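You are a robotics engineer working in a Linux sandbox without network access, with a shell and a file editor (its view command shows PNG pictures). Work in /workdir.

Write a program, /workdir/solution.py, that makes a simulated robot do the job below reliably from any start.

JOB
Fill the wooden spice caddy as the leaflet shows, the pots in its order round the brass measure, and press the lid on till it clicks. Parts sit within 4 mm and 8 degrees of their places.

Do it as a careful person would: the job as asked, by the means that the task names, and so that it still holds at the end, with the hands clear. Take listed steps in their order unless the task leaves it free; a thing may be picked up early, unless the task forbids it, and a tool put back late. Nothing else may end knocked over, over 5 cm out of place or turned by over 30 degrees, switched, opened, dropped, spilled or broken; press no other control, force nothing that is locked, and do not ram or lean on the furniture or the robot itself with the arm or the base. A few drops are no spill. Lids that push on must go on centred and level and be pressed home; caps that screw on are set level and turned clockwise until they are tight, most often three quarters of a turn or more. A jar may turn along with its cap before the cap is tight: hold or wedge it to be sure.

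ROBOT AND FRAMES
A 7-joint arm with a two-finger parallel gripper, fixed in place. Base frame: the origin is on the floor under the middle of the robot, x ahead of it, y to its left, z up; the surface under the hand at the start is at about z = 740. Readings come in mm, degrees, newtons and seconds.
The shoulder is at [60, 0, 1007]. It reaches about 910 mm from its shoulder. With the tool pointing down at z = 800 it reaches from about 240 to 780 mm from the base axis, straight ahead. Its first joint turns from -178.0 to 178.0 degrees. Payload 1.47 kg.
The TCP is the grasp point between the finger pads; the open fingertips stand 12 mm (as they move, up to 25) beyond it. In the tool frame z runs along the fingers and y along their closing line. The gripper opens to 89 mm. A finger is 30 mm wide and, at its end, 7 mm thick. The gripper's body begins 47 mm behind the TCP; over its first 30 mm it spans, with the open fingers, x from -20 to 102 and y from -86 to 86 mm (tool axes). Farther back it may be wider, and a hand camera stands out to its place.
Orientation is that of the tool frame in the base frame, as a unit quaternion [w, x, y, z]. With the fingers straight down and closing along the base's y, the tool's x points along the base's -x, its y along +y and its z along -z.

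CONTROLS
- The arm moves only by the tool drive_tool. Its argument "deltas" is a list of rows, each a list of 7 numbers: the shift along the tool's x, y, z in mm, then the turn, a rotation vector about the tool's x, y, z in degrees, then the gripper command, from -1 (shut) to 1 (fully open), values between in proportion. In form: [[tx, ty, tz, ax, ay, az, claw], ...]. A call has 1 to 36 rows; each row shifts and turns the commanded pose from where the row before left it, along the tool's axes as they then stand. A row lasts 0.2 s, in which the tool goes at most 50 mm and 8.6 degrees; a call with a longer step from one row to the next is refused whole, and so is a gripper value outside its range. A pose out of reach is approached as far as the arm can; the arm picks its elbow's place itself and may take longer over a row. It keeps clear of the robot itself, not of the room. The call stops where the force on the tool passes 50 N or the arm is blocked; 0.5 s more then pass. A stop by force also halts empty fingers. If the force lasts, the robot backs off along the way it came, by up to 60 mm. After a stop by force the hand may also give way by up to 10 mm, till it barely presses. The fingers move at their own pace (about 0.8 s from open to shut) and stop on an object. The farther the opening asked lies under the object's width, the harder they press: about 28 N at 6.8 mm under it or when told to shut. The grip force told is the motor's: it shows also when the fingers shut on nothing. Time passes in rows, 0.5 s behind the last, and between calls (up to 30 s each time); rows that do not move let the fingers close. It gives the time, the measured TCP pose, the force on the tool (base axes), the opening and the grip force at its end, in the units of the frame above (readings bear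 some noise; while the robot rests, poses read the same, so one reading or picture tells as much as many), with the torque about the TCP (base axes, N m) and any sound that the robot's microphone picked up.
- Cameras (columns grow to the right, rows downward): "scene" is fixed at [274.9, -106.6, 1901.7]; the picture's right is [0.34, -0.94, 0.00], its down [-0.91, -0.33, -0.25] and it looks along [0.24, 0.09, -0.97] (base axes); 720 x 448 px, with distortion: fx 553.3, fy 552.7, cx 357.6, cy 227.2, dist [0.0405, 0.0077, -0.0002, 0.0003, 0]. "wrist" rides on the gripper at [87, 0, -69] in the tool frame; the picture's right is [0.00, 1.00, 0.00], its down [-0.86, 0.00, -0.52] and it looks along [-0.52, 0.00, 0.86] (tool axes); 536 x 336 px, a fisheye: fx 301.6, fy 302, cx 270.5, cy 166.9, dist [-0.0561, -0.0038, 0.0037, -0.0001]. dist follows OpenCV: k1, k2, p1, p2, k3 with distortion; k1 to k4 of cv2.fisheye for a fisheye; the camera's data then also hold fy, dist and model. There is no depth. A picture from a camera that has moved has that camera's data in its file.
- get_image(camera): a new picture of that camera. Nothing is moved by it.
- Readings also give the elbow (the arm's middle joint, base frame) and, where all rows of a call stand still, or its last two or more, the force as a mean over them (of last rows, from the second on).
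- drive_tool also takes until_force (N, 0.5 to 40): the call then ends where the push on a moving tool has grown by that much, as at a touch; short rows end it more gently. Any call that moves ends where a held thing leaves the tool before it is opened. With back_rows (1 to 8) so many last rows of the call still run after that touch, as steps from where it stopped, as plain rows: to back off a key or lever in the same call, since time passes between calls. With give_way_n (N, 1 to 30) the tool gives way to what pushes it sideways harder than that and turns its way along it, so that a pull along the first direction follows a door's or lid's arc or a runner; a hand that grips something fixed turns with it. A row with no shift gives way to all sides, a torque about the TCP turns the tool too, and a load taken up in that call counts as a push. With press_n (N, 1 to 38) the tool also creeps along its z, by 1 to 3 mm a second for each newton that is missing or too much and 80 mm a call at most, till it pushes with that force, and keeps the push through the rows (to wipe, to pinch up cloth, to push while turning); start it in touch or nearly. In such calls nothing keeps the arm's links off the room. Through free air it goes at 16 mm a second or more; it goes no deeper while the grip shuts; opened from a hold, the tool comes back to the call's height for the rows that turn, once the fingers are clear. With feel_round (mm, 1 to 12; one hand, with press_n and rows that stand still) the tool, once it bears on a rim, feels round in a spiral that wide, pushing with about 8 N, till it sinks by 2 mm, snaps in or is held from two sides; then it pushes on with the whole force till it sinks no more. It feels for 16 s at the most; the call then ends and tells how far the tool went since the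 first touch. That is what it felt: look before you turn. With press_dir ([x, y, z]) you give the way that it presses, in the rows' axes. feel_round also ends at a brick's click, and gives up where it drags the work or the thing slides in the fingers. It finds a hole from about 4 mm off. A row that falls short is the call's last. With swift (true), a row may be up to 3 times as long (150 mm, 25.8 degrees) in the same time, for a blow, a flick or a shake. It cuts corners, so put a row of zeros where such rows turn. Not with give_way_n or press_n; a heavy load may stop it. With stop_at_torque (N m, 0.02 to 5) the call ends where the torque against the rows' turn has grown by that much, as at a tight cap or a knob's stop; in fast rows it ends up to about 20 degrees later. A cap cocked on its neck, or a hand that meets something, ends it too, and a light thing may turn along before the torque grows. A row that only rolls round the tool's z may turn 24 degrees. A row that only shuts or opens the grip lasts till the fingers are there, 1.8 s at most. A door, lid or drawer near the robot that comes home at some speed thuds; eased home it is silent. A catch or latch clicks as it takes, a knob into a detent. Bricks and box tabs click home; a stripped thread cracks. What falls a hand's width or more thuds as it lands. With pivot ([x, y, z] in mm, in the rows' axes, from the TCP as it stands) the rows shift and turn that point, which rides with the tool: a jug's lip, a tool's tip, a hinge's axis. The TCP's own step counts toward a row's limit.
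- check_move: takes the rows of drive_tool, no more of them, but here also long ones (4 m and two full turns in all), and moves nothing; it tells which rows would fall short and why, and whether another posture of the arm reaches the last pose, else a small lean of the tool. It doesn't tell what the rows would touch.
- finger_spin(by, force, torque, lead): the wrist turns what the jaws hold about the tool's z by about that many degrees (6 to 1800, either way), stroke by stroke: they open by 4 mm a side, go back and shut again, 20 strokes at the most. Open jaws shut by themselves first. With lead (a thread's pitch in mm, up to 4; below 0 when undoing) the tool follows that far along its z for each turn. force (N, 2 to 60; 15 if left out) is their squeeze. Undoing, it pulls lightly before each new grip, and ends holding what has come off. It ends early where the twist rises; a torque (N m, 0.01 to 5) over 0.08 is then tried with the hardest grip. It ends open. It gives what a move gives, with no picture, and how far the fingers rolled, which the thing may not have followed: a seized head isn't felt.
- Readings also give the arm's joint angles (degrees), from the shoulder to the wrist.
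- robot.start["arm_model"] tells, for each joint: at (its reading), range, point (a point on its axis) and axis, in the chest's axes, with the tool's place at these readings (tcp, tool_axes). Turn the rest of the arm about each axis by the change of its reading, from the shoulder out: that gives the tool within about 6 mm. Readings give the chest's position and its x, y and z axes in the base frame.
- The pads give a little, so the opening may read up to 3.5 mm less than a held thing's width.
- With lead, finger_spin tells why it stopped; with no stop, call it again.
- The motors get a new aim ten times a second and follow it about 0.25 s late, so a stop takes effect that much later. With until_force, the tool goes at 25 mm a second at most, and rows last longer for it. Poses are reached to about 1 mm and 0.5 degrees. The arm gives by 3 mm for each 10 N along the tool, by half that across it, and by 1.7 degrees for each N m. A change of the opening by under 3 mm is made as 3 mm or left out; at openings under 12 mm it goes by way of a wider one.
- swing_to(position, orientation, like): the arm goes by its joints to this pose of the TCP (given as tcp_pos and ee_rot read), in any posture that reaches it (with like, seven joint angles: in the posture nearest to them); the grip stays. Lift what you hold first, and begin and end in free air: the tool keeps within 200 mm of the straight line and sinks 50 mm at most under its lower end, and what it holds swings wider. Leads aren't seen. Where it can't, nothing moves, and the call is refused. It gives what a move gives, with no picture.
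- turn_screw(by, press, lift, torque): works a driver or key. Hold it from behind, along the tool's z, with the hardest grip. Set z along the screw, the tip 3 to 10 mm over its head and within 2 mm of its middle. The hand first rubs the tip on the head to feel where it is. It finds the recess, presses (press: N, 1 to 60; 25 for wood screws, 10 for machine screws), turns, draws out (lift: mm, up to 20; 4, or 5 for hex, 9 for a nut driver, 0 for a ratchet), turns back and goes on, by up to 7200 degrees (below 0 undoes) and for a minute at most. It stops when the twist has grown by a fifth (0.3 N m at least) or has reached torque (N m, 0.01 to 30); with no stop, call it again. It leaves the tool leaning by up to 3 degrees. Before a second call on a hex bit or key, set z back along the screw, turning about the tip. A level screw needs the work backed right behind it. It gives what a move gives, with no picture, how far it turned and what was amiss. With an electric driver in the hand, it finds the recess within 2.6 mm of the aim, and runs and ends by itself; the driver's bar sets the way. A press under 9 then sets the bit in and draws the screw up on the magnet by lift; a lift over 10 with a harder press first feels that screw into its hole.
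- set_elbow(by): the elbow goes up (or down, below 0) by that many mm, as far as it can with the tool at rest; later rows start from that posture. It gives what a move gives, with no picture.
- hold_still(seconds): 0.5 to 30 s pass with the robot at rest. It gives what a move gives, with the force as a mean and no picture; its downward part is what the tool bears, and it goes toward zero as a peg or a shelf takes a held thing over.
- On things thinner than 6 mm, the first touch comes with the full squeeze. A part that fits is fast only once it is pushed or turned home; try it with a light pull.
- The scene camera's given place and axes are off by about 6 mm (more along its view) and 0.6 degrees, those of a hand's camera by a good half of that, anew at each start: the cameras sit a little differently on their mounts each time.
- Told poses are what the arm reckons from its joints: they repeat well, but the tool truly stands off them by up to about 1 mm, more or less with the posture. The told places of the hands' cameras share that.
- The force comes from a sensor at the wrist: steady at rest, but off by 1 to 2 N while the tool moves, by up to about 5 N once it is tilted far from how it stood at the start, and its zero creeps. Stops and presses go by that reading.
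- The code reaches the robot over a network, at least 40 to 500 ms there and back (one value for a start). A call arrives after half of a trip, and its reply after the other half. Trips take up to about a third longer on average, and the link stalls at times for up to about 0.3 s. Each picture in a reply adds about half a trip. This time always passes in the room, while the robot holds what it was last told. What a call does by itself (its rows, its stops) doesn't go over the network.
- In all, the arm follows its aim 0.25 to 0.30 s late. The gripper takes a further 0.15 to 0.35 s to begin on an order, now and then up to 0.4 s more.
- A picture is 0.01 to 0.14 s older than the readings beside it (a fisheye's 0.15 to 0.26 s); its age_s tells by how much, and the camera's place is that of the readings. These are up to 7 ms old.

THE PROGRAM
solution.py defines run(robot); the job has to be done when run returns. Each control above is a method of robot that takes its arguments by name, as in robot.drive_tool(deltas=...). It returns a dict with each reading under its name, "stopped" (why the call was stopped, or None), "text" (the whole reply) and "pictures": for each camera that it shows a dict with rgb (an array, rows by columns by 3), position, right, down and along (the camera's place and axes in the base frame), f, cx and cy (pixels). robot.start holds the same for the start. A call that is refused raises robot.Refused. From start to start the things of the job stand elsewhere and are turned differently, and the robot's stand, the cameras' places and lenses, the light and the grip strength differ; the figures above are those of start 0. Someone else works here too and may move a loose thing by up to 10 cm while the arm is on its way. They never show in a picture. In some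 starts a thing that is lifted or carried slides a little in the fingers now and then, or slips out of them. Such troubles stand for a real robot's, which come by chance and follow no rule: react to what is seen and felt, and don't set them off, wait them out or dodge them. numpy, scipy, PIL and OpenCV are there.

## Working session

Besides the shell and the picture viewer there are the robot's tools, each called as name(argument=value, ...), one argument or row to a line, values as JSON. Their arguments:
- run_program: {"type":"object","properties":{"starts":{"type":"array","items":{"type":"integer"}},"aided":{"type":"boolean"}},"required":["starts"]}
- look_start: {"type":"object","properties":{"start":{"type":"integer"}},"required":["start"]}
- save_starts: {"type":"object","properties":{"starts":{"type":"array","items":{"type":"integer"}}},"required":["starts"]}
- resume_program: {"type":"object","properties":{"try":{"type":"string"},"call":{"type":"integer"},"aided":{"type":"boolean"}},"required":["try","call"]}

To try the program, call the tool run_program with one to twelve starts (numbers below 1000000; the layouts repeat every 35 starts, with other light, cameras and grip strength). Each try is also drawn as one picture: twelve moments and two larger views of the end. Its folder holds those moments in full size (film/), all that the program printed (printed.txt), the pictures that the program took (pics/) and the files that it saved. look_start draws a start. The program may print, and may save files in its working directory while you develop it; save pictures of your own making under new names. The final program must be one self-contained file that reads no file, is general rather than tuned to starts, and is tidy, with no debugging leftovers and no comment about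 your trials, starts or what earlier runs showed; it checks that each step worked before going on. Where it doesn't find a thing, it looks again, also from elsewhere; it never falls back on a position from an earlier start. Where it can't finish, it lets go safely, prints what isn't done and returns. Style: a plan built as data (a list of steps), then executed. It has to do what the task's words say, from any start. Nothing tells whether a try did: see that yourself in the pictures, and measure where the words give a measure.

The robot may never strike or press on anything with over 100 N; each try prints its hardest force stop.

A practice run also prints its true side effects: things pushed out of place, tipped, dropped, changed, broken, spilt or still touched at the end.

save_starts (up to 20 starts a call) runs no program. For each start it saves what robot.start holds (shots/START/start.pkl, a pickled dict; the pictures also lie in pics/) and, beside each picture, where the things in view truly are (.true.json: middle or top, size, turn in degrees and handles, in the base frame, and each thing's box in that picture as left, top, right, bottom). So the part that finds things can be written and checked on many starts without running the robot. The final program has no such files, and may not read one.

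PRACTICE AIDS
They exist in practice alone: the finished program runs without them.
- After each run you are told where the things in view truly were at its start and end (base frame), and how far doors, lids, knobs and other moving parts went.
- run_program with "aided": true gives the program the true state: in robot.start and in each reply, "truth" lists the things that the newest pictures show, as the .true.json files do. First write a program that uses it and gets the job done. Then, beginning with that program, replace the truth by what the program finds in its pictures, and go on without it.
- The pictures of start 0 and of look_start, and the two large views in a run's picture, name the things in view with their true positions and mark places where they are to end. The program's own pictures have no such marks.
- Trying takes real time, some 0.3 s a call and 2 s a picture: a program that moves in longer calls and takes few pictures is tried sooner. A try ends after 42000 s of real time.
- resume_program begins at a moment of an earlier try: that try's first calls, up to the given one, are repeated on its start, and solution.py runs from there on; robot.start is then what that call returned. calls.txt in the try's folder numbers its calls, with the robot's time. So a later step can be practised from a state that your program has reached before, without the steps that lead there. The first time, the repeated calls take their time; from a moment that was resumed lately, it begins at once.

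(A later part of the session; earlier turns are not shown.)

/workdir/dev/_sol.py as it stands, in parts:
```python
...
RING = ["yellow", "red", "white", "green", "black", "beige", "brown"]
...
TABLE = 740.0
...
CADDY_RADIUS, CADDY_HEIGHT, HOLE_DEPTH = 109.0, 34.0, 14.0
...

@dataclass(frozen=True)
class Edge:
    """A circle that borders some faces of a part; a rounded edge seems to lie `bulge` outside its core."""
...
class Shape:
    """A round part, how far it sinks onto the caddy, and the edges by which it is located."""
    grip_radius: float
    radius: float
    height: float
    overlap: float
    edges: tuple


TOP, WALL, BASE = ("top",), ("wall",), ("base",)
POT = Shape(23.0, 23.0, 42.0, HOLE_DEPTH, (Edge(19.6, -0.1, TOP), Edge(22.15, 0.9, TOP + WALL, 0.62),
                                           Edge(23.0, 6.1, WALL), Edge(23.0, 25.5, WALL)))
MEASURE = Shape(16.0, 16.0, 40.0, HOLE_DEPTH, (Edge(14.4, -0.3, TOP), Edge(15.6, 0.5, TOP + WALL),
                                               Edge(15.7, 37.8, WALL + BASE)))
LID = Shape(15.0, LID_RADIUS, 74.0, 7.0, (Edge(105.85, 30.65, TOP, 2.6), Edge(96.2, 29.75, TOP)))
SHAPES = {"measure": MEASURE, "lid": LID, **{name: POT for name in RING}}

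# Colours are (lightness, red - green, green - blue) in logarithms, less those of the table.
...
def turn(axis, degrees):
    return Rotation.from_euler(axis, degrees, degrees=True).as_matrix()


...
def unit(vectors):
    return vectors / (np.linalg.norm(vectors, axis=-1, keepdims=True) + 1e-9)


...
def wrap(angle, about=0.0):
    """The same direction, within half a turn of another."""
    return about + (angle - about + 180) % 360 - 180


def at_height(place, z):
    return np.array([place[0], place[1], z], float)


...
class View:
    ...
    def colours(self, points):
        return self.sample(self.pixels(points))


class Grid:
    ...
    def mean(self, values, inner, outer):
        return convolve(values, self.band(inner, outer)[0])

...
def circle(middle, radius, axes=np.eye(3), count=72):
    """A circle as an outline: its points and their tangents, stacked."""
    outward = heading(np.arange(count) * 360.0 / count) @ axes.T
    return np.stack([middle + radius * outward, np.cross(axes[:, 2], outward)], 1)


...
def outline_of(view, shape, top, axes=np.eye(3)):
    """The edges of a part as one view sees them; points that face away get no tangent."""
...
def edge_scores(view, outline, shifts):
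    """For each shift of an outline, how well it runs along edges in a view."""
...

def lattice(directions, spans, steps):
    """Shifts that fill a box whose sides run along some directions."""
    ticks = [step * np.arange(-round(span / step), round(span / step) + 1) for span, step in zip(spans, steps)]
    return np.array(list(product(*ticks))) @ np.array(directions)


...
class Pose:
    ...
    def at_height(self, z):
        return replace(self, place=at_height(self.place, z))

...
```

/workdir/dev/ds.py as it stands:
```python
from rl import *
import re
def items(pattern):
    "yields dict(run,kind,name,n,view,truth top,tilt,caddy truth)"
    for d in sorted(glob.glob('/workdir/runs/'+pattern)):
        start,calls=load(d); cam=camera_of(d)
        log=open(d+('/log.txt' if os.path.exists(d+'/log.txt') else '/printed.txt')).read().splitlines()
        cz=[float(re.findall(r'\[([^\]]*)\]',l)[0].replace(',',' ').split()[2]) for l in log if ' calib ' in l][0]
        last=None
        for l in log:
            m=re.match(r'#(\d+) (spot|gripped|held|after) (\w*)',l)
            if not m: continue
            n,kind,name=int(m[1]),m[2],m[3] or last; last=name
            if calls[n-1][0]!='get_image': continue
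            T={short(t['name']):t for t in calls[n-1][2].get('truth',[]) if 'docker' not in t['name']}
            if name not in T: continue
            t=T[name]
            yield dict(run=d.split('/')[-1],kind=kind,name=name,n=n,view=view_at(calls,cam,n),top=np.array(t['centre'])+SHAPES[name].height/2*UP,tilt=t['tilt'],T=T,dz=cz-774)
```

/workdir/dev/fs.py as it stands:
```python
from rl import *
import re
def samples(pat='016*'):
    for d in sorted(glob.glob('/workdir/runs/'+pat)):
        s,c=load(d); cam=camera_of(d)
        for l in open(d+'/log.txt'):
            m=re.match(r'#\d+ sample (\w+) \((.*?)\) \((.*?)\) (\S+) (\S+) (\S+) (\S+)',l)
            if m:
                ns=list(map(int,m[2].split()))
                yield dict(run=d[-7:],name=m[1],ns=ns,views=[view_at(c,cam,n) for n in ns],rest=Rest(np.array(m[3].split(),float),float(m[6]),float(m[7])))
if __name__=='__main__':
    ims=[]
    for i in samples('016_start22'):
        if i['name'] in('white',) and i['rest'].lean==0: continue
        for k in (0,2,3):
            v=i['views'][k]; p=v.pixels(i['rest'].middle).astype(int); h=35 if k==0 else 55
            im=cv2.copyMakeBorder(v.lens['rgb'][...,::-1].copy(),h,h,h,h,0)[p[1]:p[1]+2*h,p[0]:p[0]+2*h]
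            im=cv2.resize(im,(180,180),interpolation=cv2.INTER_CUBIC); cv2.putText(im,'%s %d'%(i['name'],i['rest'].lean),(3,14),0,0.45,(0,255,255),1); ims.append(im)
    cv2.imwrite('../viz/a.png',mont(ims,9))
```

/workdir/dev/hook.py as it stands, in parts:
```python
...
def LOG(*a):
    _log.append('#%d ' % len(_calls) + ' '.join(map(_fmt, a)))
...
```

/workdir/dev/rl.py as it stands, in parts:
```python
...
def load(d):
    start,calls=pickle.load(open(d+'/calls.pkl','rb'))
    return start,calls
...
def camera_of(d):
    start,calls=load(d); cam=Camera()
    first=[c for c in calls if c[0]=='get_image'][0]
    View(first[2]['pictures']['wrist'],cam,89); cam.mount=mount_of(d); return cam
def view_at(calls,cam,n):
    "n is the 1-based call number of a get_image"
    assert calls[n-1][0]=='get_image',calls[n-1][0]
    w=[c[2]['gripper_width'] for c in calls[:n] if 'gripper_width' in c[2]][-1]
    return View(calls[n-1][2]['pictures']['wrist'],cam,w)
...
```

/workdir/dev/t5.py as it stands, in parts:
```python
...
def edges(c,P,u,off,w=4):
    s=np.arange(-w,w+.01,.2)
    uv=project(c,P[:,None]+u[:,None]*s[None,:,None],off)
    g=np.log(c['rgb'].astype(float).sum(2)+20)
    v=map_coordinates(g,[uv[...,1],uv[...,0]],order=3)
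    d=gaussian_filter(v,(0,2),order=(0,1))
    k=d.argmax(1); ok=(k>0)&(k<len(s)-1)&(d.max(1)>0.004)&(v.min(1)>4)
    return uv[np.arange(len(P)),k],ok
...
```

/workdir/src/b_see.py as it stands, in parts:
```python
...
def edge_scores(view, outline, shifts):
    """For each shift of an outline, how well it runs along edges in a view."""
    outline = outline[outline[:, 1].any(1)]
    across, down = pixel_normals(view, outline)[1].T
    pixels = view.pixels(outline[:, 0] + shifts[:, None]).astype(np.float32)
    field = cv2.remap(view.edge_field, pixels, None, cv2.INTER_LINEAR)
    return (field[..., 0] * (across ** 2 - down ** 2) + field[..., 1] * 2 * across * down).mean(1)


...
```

View /workdir/viz/a.png

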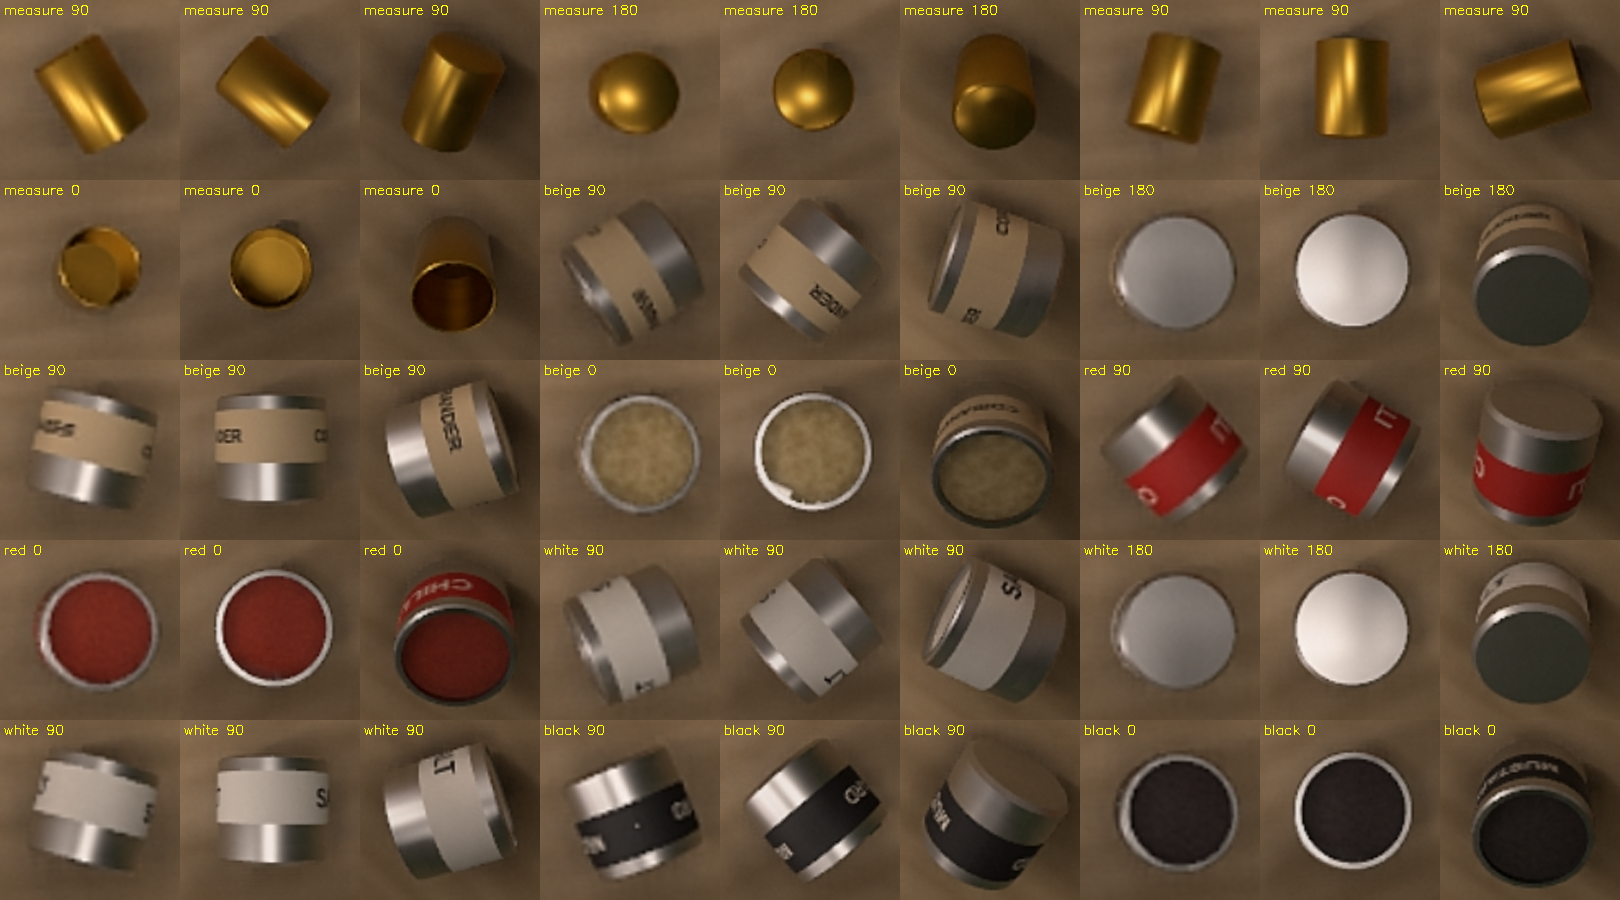

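```bash
cd /workdir/dev; cat > t17.py <<'E'
from fs import *
from ds import items
def stat(v,c,ax):
    disc=np.array([circle(c,r,ax,24)[:,0] for r in (4,8,11)]); col,seen=v.colours(disc)
    f=unit(v.place-c)@ax[:,2]
    return 'f %.2f L %.2f rg %.2f gb %.2f  rg-0.4gb %.2f'%(f,*np.median(col[seen],0),np.median((col[...,1]-0.4*col[...,2])[seen])) if seen.any() and f>0.2 else None
for i in samples():
    if i['name']!='measure': continue
    r=i['rest']; ax=turn('z',r.yaw)@turn('y',r.lean)
    for v in i['views']:
        for sgn,lab in((1,'open'),(-1,'base')):
            a=ax*[sgn,1,sgn]; s=stat(v,r.middle+20*a[:,2],a)
            if s: print(i['run'],r.lean,lab,s)
for i in items('014_start*'):
    if i['name']=='measure' and i['kind'] in('spot','gripped'): print(i['run'],i['kind'],stat(i['view'],i['top'],np.eye(3)))
E
python3 t17.py
```

```text
start22 90.0 base f 0.40 L -0.72 rg 0.23 gb 0.86  rg-0.4gb -0.10
start22 180.0 base f 0.99 L -0.56 rg 0.10 gb 0.86  rg-0.4gb -0.23
start22 180.0 base f 0.97 L -0.22 rg 0.10 gb 0.79  rg-0.4gb -0.21
start22 180.0 base f 1.00 L -0.28 rg 0.10 gb 0.81  rg-0.4gb -0.22
start22 180.0 base f 0.82 L -1.01 rg 0.08 gb 0.90  rg-0.4gb -0.28
start22 0.0 open f 0.98 L -0.50 rg 0.15 gb 0.93  rg-0.4gb -0.22
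start22 0.0 open f 0.96 L -0.53 rg 0.12 gb 0.81  rg-0.4gb -0.21
start22 0.0 open f 1.00 L 0.09 rg 0.11 gb 0.77  rg-0.4gb -0.20
start22 0.0 open f 0.83 L -1.30 rg 0.49 gb 0.75  rg-0.4gb 0.18
start57 90.0 base f 0.39 L -0.62 rg 0.20 gb 0.54  rg-0.4gb -0.03
start57 180.0 base f 0.99 L -0.68 rg 0.10 gb 0.87  rg-0.4gb -0.24
start57 180.0 base f 0.97 L -0.35 rg 0.10 gb 0.79  rg-0.4gb -0.20
start57 180.0 base f 1.00 L -0.47 rg 0.09 gb 0.79  rg-0.4gb -0.22
start57 180.0 base f 0.82 L -1.00 rg 0.08 gb 0.97  rg-0.4gb -0.31
start57 0.0 open f 0.98 L -0.29 rg 0.12 gb 0.80  rg-0.4gb -0.20
start57 0.0 open f 0.97 L 0.12 rg 0.08 gb 0.68  rg-0.4gb -0.20
start57 0.0 open f 1.00 L 0.23 rg 0.10 gb 0.72  rg-0.4gb -0.19
start57 0.0 open f 0.82 L -1.31 rg 0.47 gb 0.95  rg-0.4gb 0.12
014_start1 spot f 0.86 L -1.65 rg 0.59 gb 0.61  rg-0.4gb 0.35
014_start1 gripped f 0.66 L -2.17 rg 0.32 gb -0.19  rg-0.4gb 0.38
014_start15 spot f 0.86 L -1.69 rg 0.66 gb 0.38  rg-0.4gb 0.48
014_start15 gripped f 0.65 L -1.95 rg 0.63 gb 0.06  rg-0.4gb 0.59
014_start16 spot f 0.86 L -1.39 rg 0.57 gb 0.52  rg-0.4gb 0.36
014_start16 gripped f 0.66 L -1.27 rg 0.32 gb -0.05  rg-0.4gb 0.34
014_start2 spot f 0.86 L -1.55 rg 0.58 gb 0.46  rg-0.4gb 0.36
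014_start2 gripped f 0.66 L -2.16 rg 0.37 gb -0.20  rg-0.4gb 0.45
014_start8 spot f 0.86 L -1.40 rg 0.50 gb 0.89  rg-0.4gb 0.18
014_start8 gripped f 0.65 L -2.02 rg 0.53 gb 0.01  rg-0.4gb 0.51
```

```bash
cd /workdir; python3 - <<'E'
p='/workdir/src/a_head.py'; s=open(p).read()
s=s.replace('''    """A round part, how far it sinks onto the caddy, and the edges by which it is located."""''','''    """A round part, how far it sinks onto the caddy, its edges, and those that show once it has fallen."""''')
s=s.replace('''    edges: tuple


TOP''','''    edges: tuple
    base_edges: tuple = ()


TOP''')
a=s.index('POT = Shape('); b=s.index('LID = Shape')
s=s[:a]+'''POT = Shape(23.0, 23.0, 42.0, HOLE_DEPTH,
            (Edge(19.6, -0.1, TOP), Edge(22.15, 0.9, TOP + WALL, 0.62), Edge(23.0, 6.1, WALL), Edge(23.0, 25.5, WALL)),
            (Edge(21.3, 42.0, WALL + BASE),))
MEASURE = Shape(16.0, 16.0, 40.0, HOLE_DEPTH,
                (Edge(14.4, -0.3, TOP), Edge(15.6, 0.5, TOP + WALL), Edge(15.7, 37.8, WALL)),
                (Edge(15.0, 39.5, BASE),))
'''+s[b:]
open(p,'w').write(s)
p='/workdir/src/b_see.py'; s=open(p).read()
a=s.index('@dataclass(frozen=True)\nclass Rest'); b=s.index('def lattice(')
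s=s[:a]+s[b:]
s=s.rstrip('\n')+'''


# ---------------------------------------------------------------- parts that may have fallen

@dataclass(frozen=True)
class Rest:
    """How a part rests on the table: its top leans toward yaw by 0, 90 (on its side) or 180 degrees."""
    middle: np.ndarray
    yaw: float
    lean: float

    @property
    def axes(self):
        return turn("z", self.yaw) @ turn("y", self.lean)

    def outline(self, view, shape):
        """All edges of a part that rests so, and both flanks of its wall."""
        axis = self.axes[:, 2]
        whole = replace(shape, edges=shape.edges + shape.base_edges)
        aside = np.cross(axis, unit(view.place - self.middle))
        flanks = [(self.middle + along * shape.height * axis + side * shape.radius * unit(aside),
                   axis * (np.linalg.norm(aside) > 0.35))
                  for side, along in product((-1, 1), np.linspace(-0.45, 0.45, 16))]
        return np.concatenate([outline_of(view, whole, self.middle + shape.height / 2 * axis, self.axes), flanks])

    def cup_evidence(self, view):
        """From -1 to 1: whether the measure's deep red inside shows at this top, or at the other end."""
        axis = self.axes[:, 2]
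        facing = unit(view.place - self.middle) @ axis
        end = self.middle + np.sign(facing) * MEASURE.height / 2 * axis
        colour, seen = view.colours(np.array([circle(end, radius, self.axes, 24)[:, 0] for radius in (4, 8, 11)]))
        if not 0.35 < abs(facing) < 0.9 or seen.mean() < 0.6:
            return 0.0
        return np.sign(facing) * np.clip((np.median(colour[seen] @ [0, 1, -0.15]) - 0.22) / 0.1, -1, 1)


def find_rest(views, shape, place, span):
    """The likeliest way in which a pot or the measure rests near a place, and how well that fits."""
    shifts = lattice(np.eye(3)[:2], (span, span), (span / 7, span / 7))
    options = []
    for yaw, lean in [(0, 0), (0, 180), *product(range(0, 360, 6), [90])]:
        rest = Rest(at_height(place, TABLE + (shape.radius if lean == 90 else shape.height / 2)), yaw, lean)
        scores = np.mean([edge_scores(view, rest.outline(view, shape), shifts) for view in views], axis=0)
        rest = replace(rest, middle=rest.middle + shifts[scores.argmax()])
        evidence = sum(rest.cup_evidence(view) for view in views) if shape is MEASURE else 0.0
        options.append((scores.max() * (1 + 0.25 * np.clip(evidence, -1, 1)), rest))
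    score, rest = max(options, key=lambda option: option[0])
    LOG('rests', [(r.lean, r.yaw, round(float(v), 2)) for v, r in [options[0], options[1], max(options[2:], key=lambda o: o[0]), max([o for o in options[2:] if abs(wrap(o[1].yaw - rest.yaw)) > 30], key=lambda o: o[0])]])
    return rest, score
'''+'\n\n'
open(p,'w').write(s)
E
cd dev; cat > t18.py <<'E'
from fs import *
import _sol
last=[None]
_sol.LOG=lambda *a: last.__setitem__(0,a[1])
S=list(samples())
d='../runs/014_start15'; s,c=load(d); cam=camera_of(d)
S.append(dict(run='15',name='white',views=[view_at(c,cam,n) for n in (121,123,125)],rest=Rest(np.array([664.,-141,763]),170,90)))
rng=np.random.default_rng(0)
for i in S:
    sh=SHAPES[i['name']]; r=i['rest']; t=time.time()
    a,sa=find_rest(i['views'][:2],sh,r.middle+rng.uniform(-10,10,3),14); la=last[0]; t=time.time()-t
    b,sb=find_rest([i['views'][k] for k in (0,1,-1)],sh,a.middle,4)
    print(i['run'],i['name'][:5],int(r.lean),round(r.yaw%360),'|',(a.middle-r.middle)[:2].round(),la,'|',(b.middle-r.middle)[:2].round(),last[0],'%.1fs'%t, '' if b.lean==r.lean and (r.lean!=90 or abs(wrap(b.yaw-r.yaw))<15) else 'WRONG')
E
python3 t18.py
```

```text
start22 measu 90 201 | [-1. -1.] [(0, 0, 0.21), (180, 0, 0.21), (90, 18, 0.5), (90, 198, 0.5)] | [ 0. -0.] [(0, 0, 0.13), (180, 0, 0.19), (90, 198, 0.65), (90, 18, 0.41)] 0.4s 
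start22 measu 180 281 | [0. 0.] [(0, 0, 0.71), (180, 0, 0.72), (90, 240, 0.29), (90, 240, 0.29)] | [ 0. -0.] [(0, 0, 0.53), (180, 0, 0.9), (90, 234, 0.3), (90, 234, 0.3)] 0.4s 
start22 measu 90 334 | [ 2. -1.] [(0, 0, 0.22), (180, 0, 0.26), (90, 150, 0.54), (90, 336, 0.5)] | [ 2. -1.] [(0, 0, 0.11), (180, 0, 0.22), (90, 150, 0.51), (90, 330, 0.51)] 0.4s WRONG
start22 measu 0 334 | [1. 0.] [(0, 0, 0.76), (180, 0, 0.82), (90, 354, 0.27), (90, 174, 0.27)] | [1. 0.] [(0, 0, 0.93), (180, 0, 0.6), (90, 180, 0.26), (90, 180, 0.26)] 0.4s 
start22 beige 90 111 | [1. 1.] [(0, 0, 0.21), (180, 0, 0.28), (90, 108, 0.42), (90, 288, 0.25)] | [1. 0.] [(0, 0, 0.18), (180, 0, 0.24), (90, 108, 0.51), (90, 294, 0.26)] 0.5s 
start22 beige 180 11 | [-0. -1.] [(0, 0, 0.51), (180, 0, 0.79), (90, 174, 0.21), (90, 174, 0.21)] | [ 0. -0.] [(0, 0, 0.51), (180, 0, 0.81), (90, 228, 0.2), (90, 228, 0.2)] 0.5s 
start22 beige 90 339 | [2. 2.] [(0, 0, 0.18), (180, 0, 0.25), (90, 342, 0.38), (90, 162, 0.24)] | [ 1. -1.] [(0, 0, 0.19), (180, 0, 0.24), (90, 342, 0.44), (90, 162, 0.25)] 0.5s 
start22 beige 0 339 | [ 0. -1.] [(0, 0, 0.79), (180, 0, 0.77), (90, 198, 0.22), (90, 198, 0.22)] | [ 0. -0.] [(0, 0, 0.73), (180, 0, 0.64), (90, 204, 0.21), (90, 204, 0.21)] 0.5s 
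start22 red 90 211 | [ 0. -0.] [(0, 0, 0.19), (180, 0, 0.24), (90, 210, 0.6), (90, 30, 0.39)] | [ 1. -0.] [(0, 0, 0.19), (180, 0, 0.2), (90, 210, 0.6), (90, 30, 0.31)] 0.5s 
start22 red 0 331 | [-0. -2.] [(0, 0, 0.57), (180, 0, 0.61), (90, 354, 0.19), (90, 180, 0.18)] | [ 1. -1.] [(0, 0, 0.65), (180, 0, 0.56), (90, 180, 0.19), (90, 180, 0.19)] 0.5s 
start22 white 90 101 | [-0. -0.] [(0, 0, 0.25), (180, 0, 0.33), (90, 102, 0.47), (90, 282, 0.27)] | [ 0. -1.] [(0, 0, 0.23), (180, 0, 0.28), (90, 102, 0.52), (90, 282, 0.25)] 0.5s 
start22 white 180 21 | [0. 1.] [(0, 0, 0.5), (180, 0, 0.9), (90, 354, 0.19), (90, 174, 0.18)] | [ 0. -0.] [(0, 0, 0.49), (180, 0, 0.87), (90, 210, 0.2), (90, 210, 0.2)] 0.5s 
start22 white 90 339 | [-0. -0.] [(0, 0, 0.2), (180, 0, 0.26), (90, 336, 0.43), (90, 156, 0.24)] | [ 0. -0.] [(0, 0, 0.22), (180, 0, 0.26), (90, 336, 0.46), (90, 156, 0.23)] 0.5s 
start22 white 0 339 | [-1. -1.] [(0, 0, 0.52), (180, 0, 0.66), (90, 66, 0.21), (90, 66, 0.21)] | [1. 0.] [(0, 0, 0.61), (180, 0, 0.59), (90, 216, 0.22), (90, 216, 0.22)] 0.5s 
start22 black 90 191 | [-0. -1.] [(0, 0, 0.16), (180, 0, 0.21), (90, 192, 0.56), (90, 12, 0.32)] | [-0. -1.] [(0, 0, 0.16), (180, 0, 0.21), (90, 192, 0.57), (90, 12, 0.25)] 0.5s 
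start22 black 0 330 | [-0. -1.] [(0, 0, 0.74), (180, 0, 0.7), (90, 180, 0.21), (90, 180, 0.21)] | [ 0. -1.] [(0, 0, 0.73), (180, 0, 0.61), (90, 300, 0.19), (90, 300, 0.19)] 0.5s 
start57 measu 90 201 | [-2.  1.] [(0, 0, 0.21), (180, 0, 0.21), (90, 18, 0.54), (90, 198, 0.53)] | [-1.  2.] [(0, 0, 0.13), (180, 0, 0.19), (90, 198, 0.65), (90, 18, 0.41)] 0.4s 
start57 measu 180 281 | [-1.  2.] [(0, 0, 0.72), (180, 0, 0.74), (90, 234, 0.29), (90, 234, 0.29)] | [-1.  1.] [(0, 0, 0.53), (180, 0, 0.89), (90, 234, 0.32), (90, 234, 0.32)] 0.4s 
start57 measu 90 338 | [1. 1.] [(0, 0, 0.22), (180, 0, 0.25), (90, 162, 0.52), (90, 336, 0.52)] | [-0.  0.] [(0, 0, 0.11), (180, 0, 0.22), (90, 336, 0.51), (90, 156, 0.5)] 0.4s 
start57 measu 0 339 | [-0.  3.] [(0, 0, 0.74), (180, 0, 0.81), (90, 336, 0.27), (90, 180, 0.27)] | [-1.  2.] [(0, 0, 0.98), (180, 0, 0.57), (90, 240, 0.29), (90, 240, 0.29)] 0.4s 
start57 beige 90 111 | [0. 2.] [(0, 0, 0.21), (180, 0, 0.29), (90, 108, 0.45), (90, 288, 0.26)] | [-0.  1.] [(0, 0, 0.19), (180, 0, 0.24), (90, 108, 0.49), (90, 294, 0.26)] 0.5s 
15 white 90 170 | [-0. -0.] [(0, 0, 0.26), (180, 0, 0.36), (90, 168, 0.42), (90, 354, 0.29)] | [-1. -0.] [(0, 0, 0.25), (180, 0, 0.32), (90, 168, 0.49), (90, 348, 0.29)] 0.5s 
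```

```bash
cd /workdir/dev; cat > t19.py <<'E'
from fs import *
from ds import items
def two(views,sh,place):
    shifts = lattice(np.eye(3)[:2], (4, 4), (4/7, 4/7)); o=[]
    for lean in (0,180):
        rest=Rest(at_height(place,TABLE+sh.height/2),0,lean)
        o.append(np.mean([edge_scores(v,rest.outline(v,sh),shifts) for v in views],axis=0).max())
    return o
for i in samples():
    if i['rest'].lean!=90 and i['name']!='measure': print(i['name'],i['rest'].lean,np.round(two(i['views'][3:],POT,i['rest'].middle),2))
R={}
for i in items('014_start*'):
    if i['name'] in RING and i['kind'] in('spot','gripped') and i['tilt']<10:
        a,b=two([i['view']],POT,i['top']); R.setdefault((i['kind'],i['name']),[]).append('%.2f/%.2f'%(a,b))
for k,v in sorted(R.items()): print(k,*v)
E
python3 t19.py
```

```text
beige 180.0 [0.51 0.69]
beige 0.0 [0.64 0.51]
red 0.0 [0.67 0.49]
white 180.0 [0.48 0.78]
white 0.0 [0.67 0.59]
black 0.0 [0.65 0.52]
('gripped', 'beige') 0.40/0.28 0.51/0.38 0.48/0.34 0.47/0.33 0.35/0.25 0.43/0.35
('gripped', 'black') 0.46/0.28 0.75/0.54 0.58/0.38 0.55/0.33 0.49/0.28 0.52/0.30
('gripped', 'brown') 0.50/0.27 0.54/0.38 0.46/0.32 0.51/0.32
('gripped', 'green') 0.50/0.37 0.53/0.38 0.53/0.40 0.45/0.40 0.54/0.37
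('gripped', 'red') 0.50/0.33 0.56/0.31 0.48/0.33 0.53/0.33
('gripped', 'white') 0.43/0.42 0.46/0.26 0.53/0.35 0.44/0.32 0.43/0.26 0.44/0.30
('gripped', 'yellow') 0.51/0.32 0.62/0.53 0.54/0.36 0.47/0.33 0.52/0.34
('spot', 'beige') 0.60/0.50 0.65/0.52 0.67/0.55 0.62/0.51 0.56/0.44 0.64/0.51
('spot', 'black') 0.67/0.49 0.74/0.57 0.74/0.57 0.75/0.56 0.65/0.51 0.63/0.52 0.70/0.51
('spot', 'brown') 0.66/0.48 0.69/0.55 0.60/0.46 0.69/0.51
('spot', 'green') 0.73/0.69 0.78/0.69 0.65/0.53 0.69/0.66 0.68/0.52
('spot', 'red') 0.65/0.51 0.62/0.50 0.61/0.50 0.64/0.51
('spot', 'white') 0.61/0.57 0.59/0.56 0.64/0.53 0.62/0.65 0.63/0.50 0.66/0.72
('spot', 'yellow') 0.62/0.49 0.80/0.68 0.63/0.53 0.60/0.53 0.62/0.51
```

```bash
cd /workdir/dev; cat > t19.py <<'E'
from fs import *
from ds import items
LAB=replace(POT,edges=POT.edges[2:])
def two(views,sh,place):
    shifts = lattice(np.eye(3)[:2], (4, 4), (4/7, 4/7)); o=[]
    for lean in (0,180):
        rest=Rest(at_height(place,TABLE+sh.height/2),0,lean)
        a=np.mean([edge_scores(v,rest.outline(v,sh),shifts) for v in views],axis=0)
        b=np.mean([edge_scores(v,outline_of(v,LAB,rest.middle+21*rest.axes[:,2],rest.axes),shifts) for v in views],axis=0)
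        o.append((0.67*a+0.33*b).max())
    return o
for i in samples():
    if i['rest'].lean!=90 and i['name']!='measure': print(i['name'],i['rest'].lean,np.round(two(i['views'][3:],POT,i['rest'].middle),2))
R={}
for i in items('014_start*'):
    if i['name'] in RING and i['kind'] in('spot',) and i['tilt']<10:
        a,b=two([i['view']],POT,i['top']); R.setdefault((i['kind'],i['name']),[]).append('%.2f/%.2f'%(a,b))
for k,v in sorted(R.items()): print(k,*v)
E
python3 t19.py 2>&1 | tail -20
```

```text
beige 180.0 [0.51 0.71]
beige 0.0 [0.65 0.49]
red 0.0 [0.76 0.63]
white 180.0 [0.58 0.82]
white 0.0 [0.73 0.58]
black 0.0 [0.75 0.62]
Traceback (most recent call last):
  File "/workdir/dev/t19.py", line 17, in <module>
    a,b=two([i['view']],POT,i['top']); R.setdefault((i['kind'],i['name']),[]).append('%.2f/%.2f'%(a,b))
        ~~~^^^^^^^^^^^^^^^^^^^^^^^^^^
  File "/workdir/dev/t19.py", line 9, in two
    b=np.mean([edge_scores(v,outline_of(v,LAB,rest.middle+21*rest.axes[:,2],rest.axes),shifts) for v in views],axis=0)
               ~~~~~~~~~~~^^^^^^^^^^^^^^^^^^^^^^^^^^^^^^^^^^^^^^^^^^^^^^^^^^^^^^^^^^^^^^^^^^^^
  File "/workdir/dev/_sol.py", line 327, in edge_scores
    field = cv2.remap(view.edge_field, pixels, None, cv2.INTER_LINEAR)
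cv2.error: OpenCV(4.12.0) /io/opencv/modules/imgproc/src/imgwarp.cpp:1703: error: (-215:Assertion failed) !_map1.empty() in function 'remap'
```

```bash
cd /workdir; python3 - <<'E'
p='/workdir/src/b_see.py'; s=open(p).read()
s=s.replace('''    outline = outline[outline[:, 1].any(1)]
''','''    shown = outline[:, 1].any(1)
    if not shown.any():
        return np.zeros(len(shifts))
    outline = outline[shown]
''')
open(p,'w').write(s)
E
cd dev; python3 t19.py 2>&1 | tail -7
```

```text
('spot', 'beige') 0.57/0.47 0.56/0.50 0.57/0.49 0.57/0.47 0.49/0.38 0.59/0.46
('spot', 'black') 0.73/0.61 0.81/0.68 0.82/0.71 0.82/0.66 0.72/0.63 0.69/0.63 0.75/0.63
('spot', 'brown') 0.71/0.60 0.75/0.65 0.63/0.51 0.75/0.60
('spot', 'green') 0.49/0.46 0.53/0.46 0.73/0.63 0.46/0.44 0.76/0.65
('spot', 'red') 0.75/0.64 0.71/0.62 0.70/0.62 0.74/0.65
('spot', 'white') 0.41/0.38 0.68/0.56 0.71/0.56 0.70/0.68 0.67/0.54 0.69/0.69
('spot', 'yellow') 0.70/0.60 0.53/0.46 0.71/0.64 0.68/0.62 0.71/0.62
```

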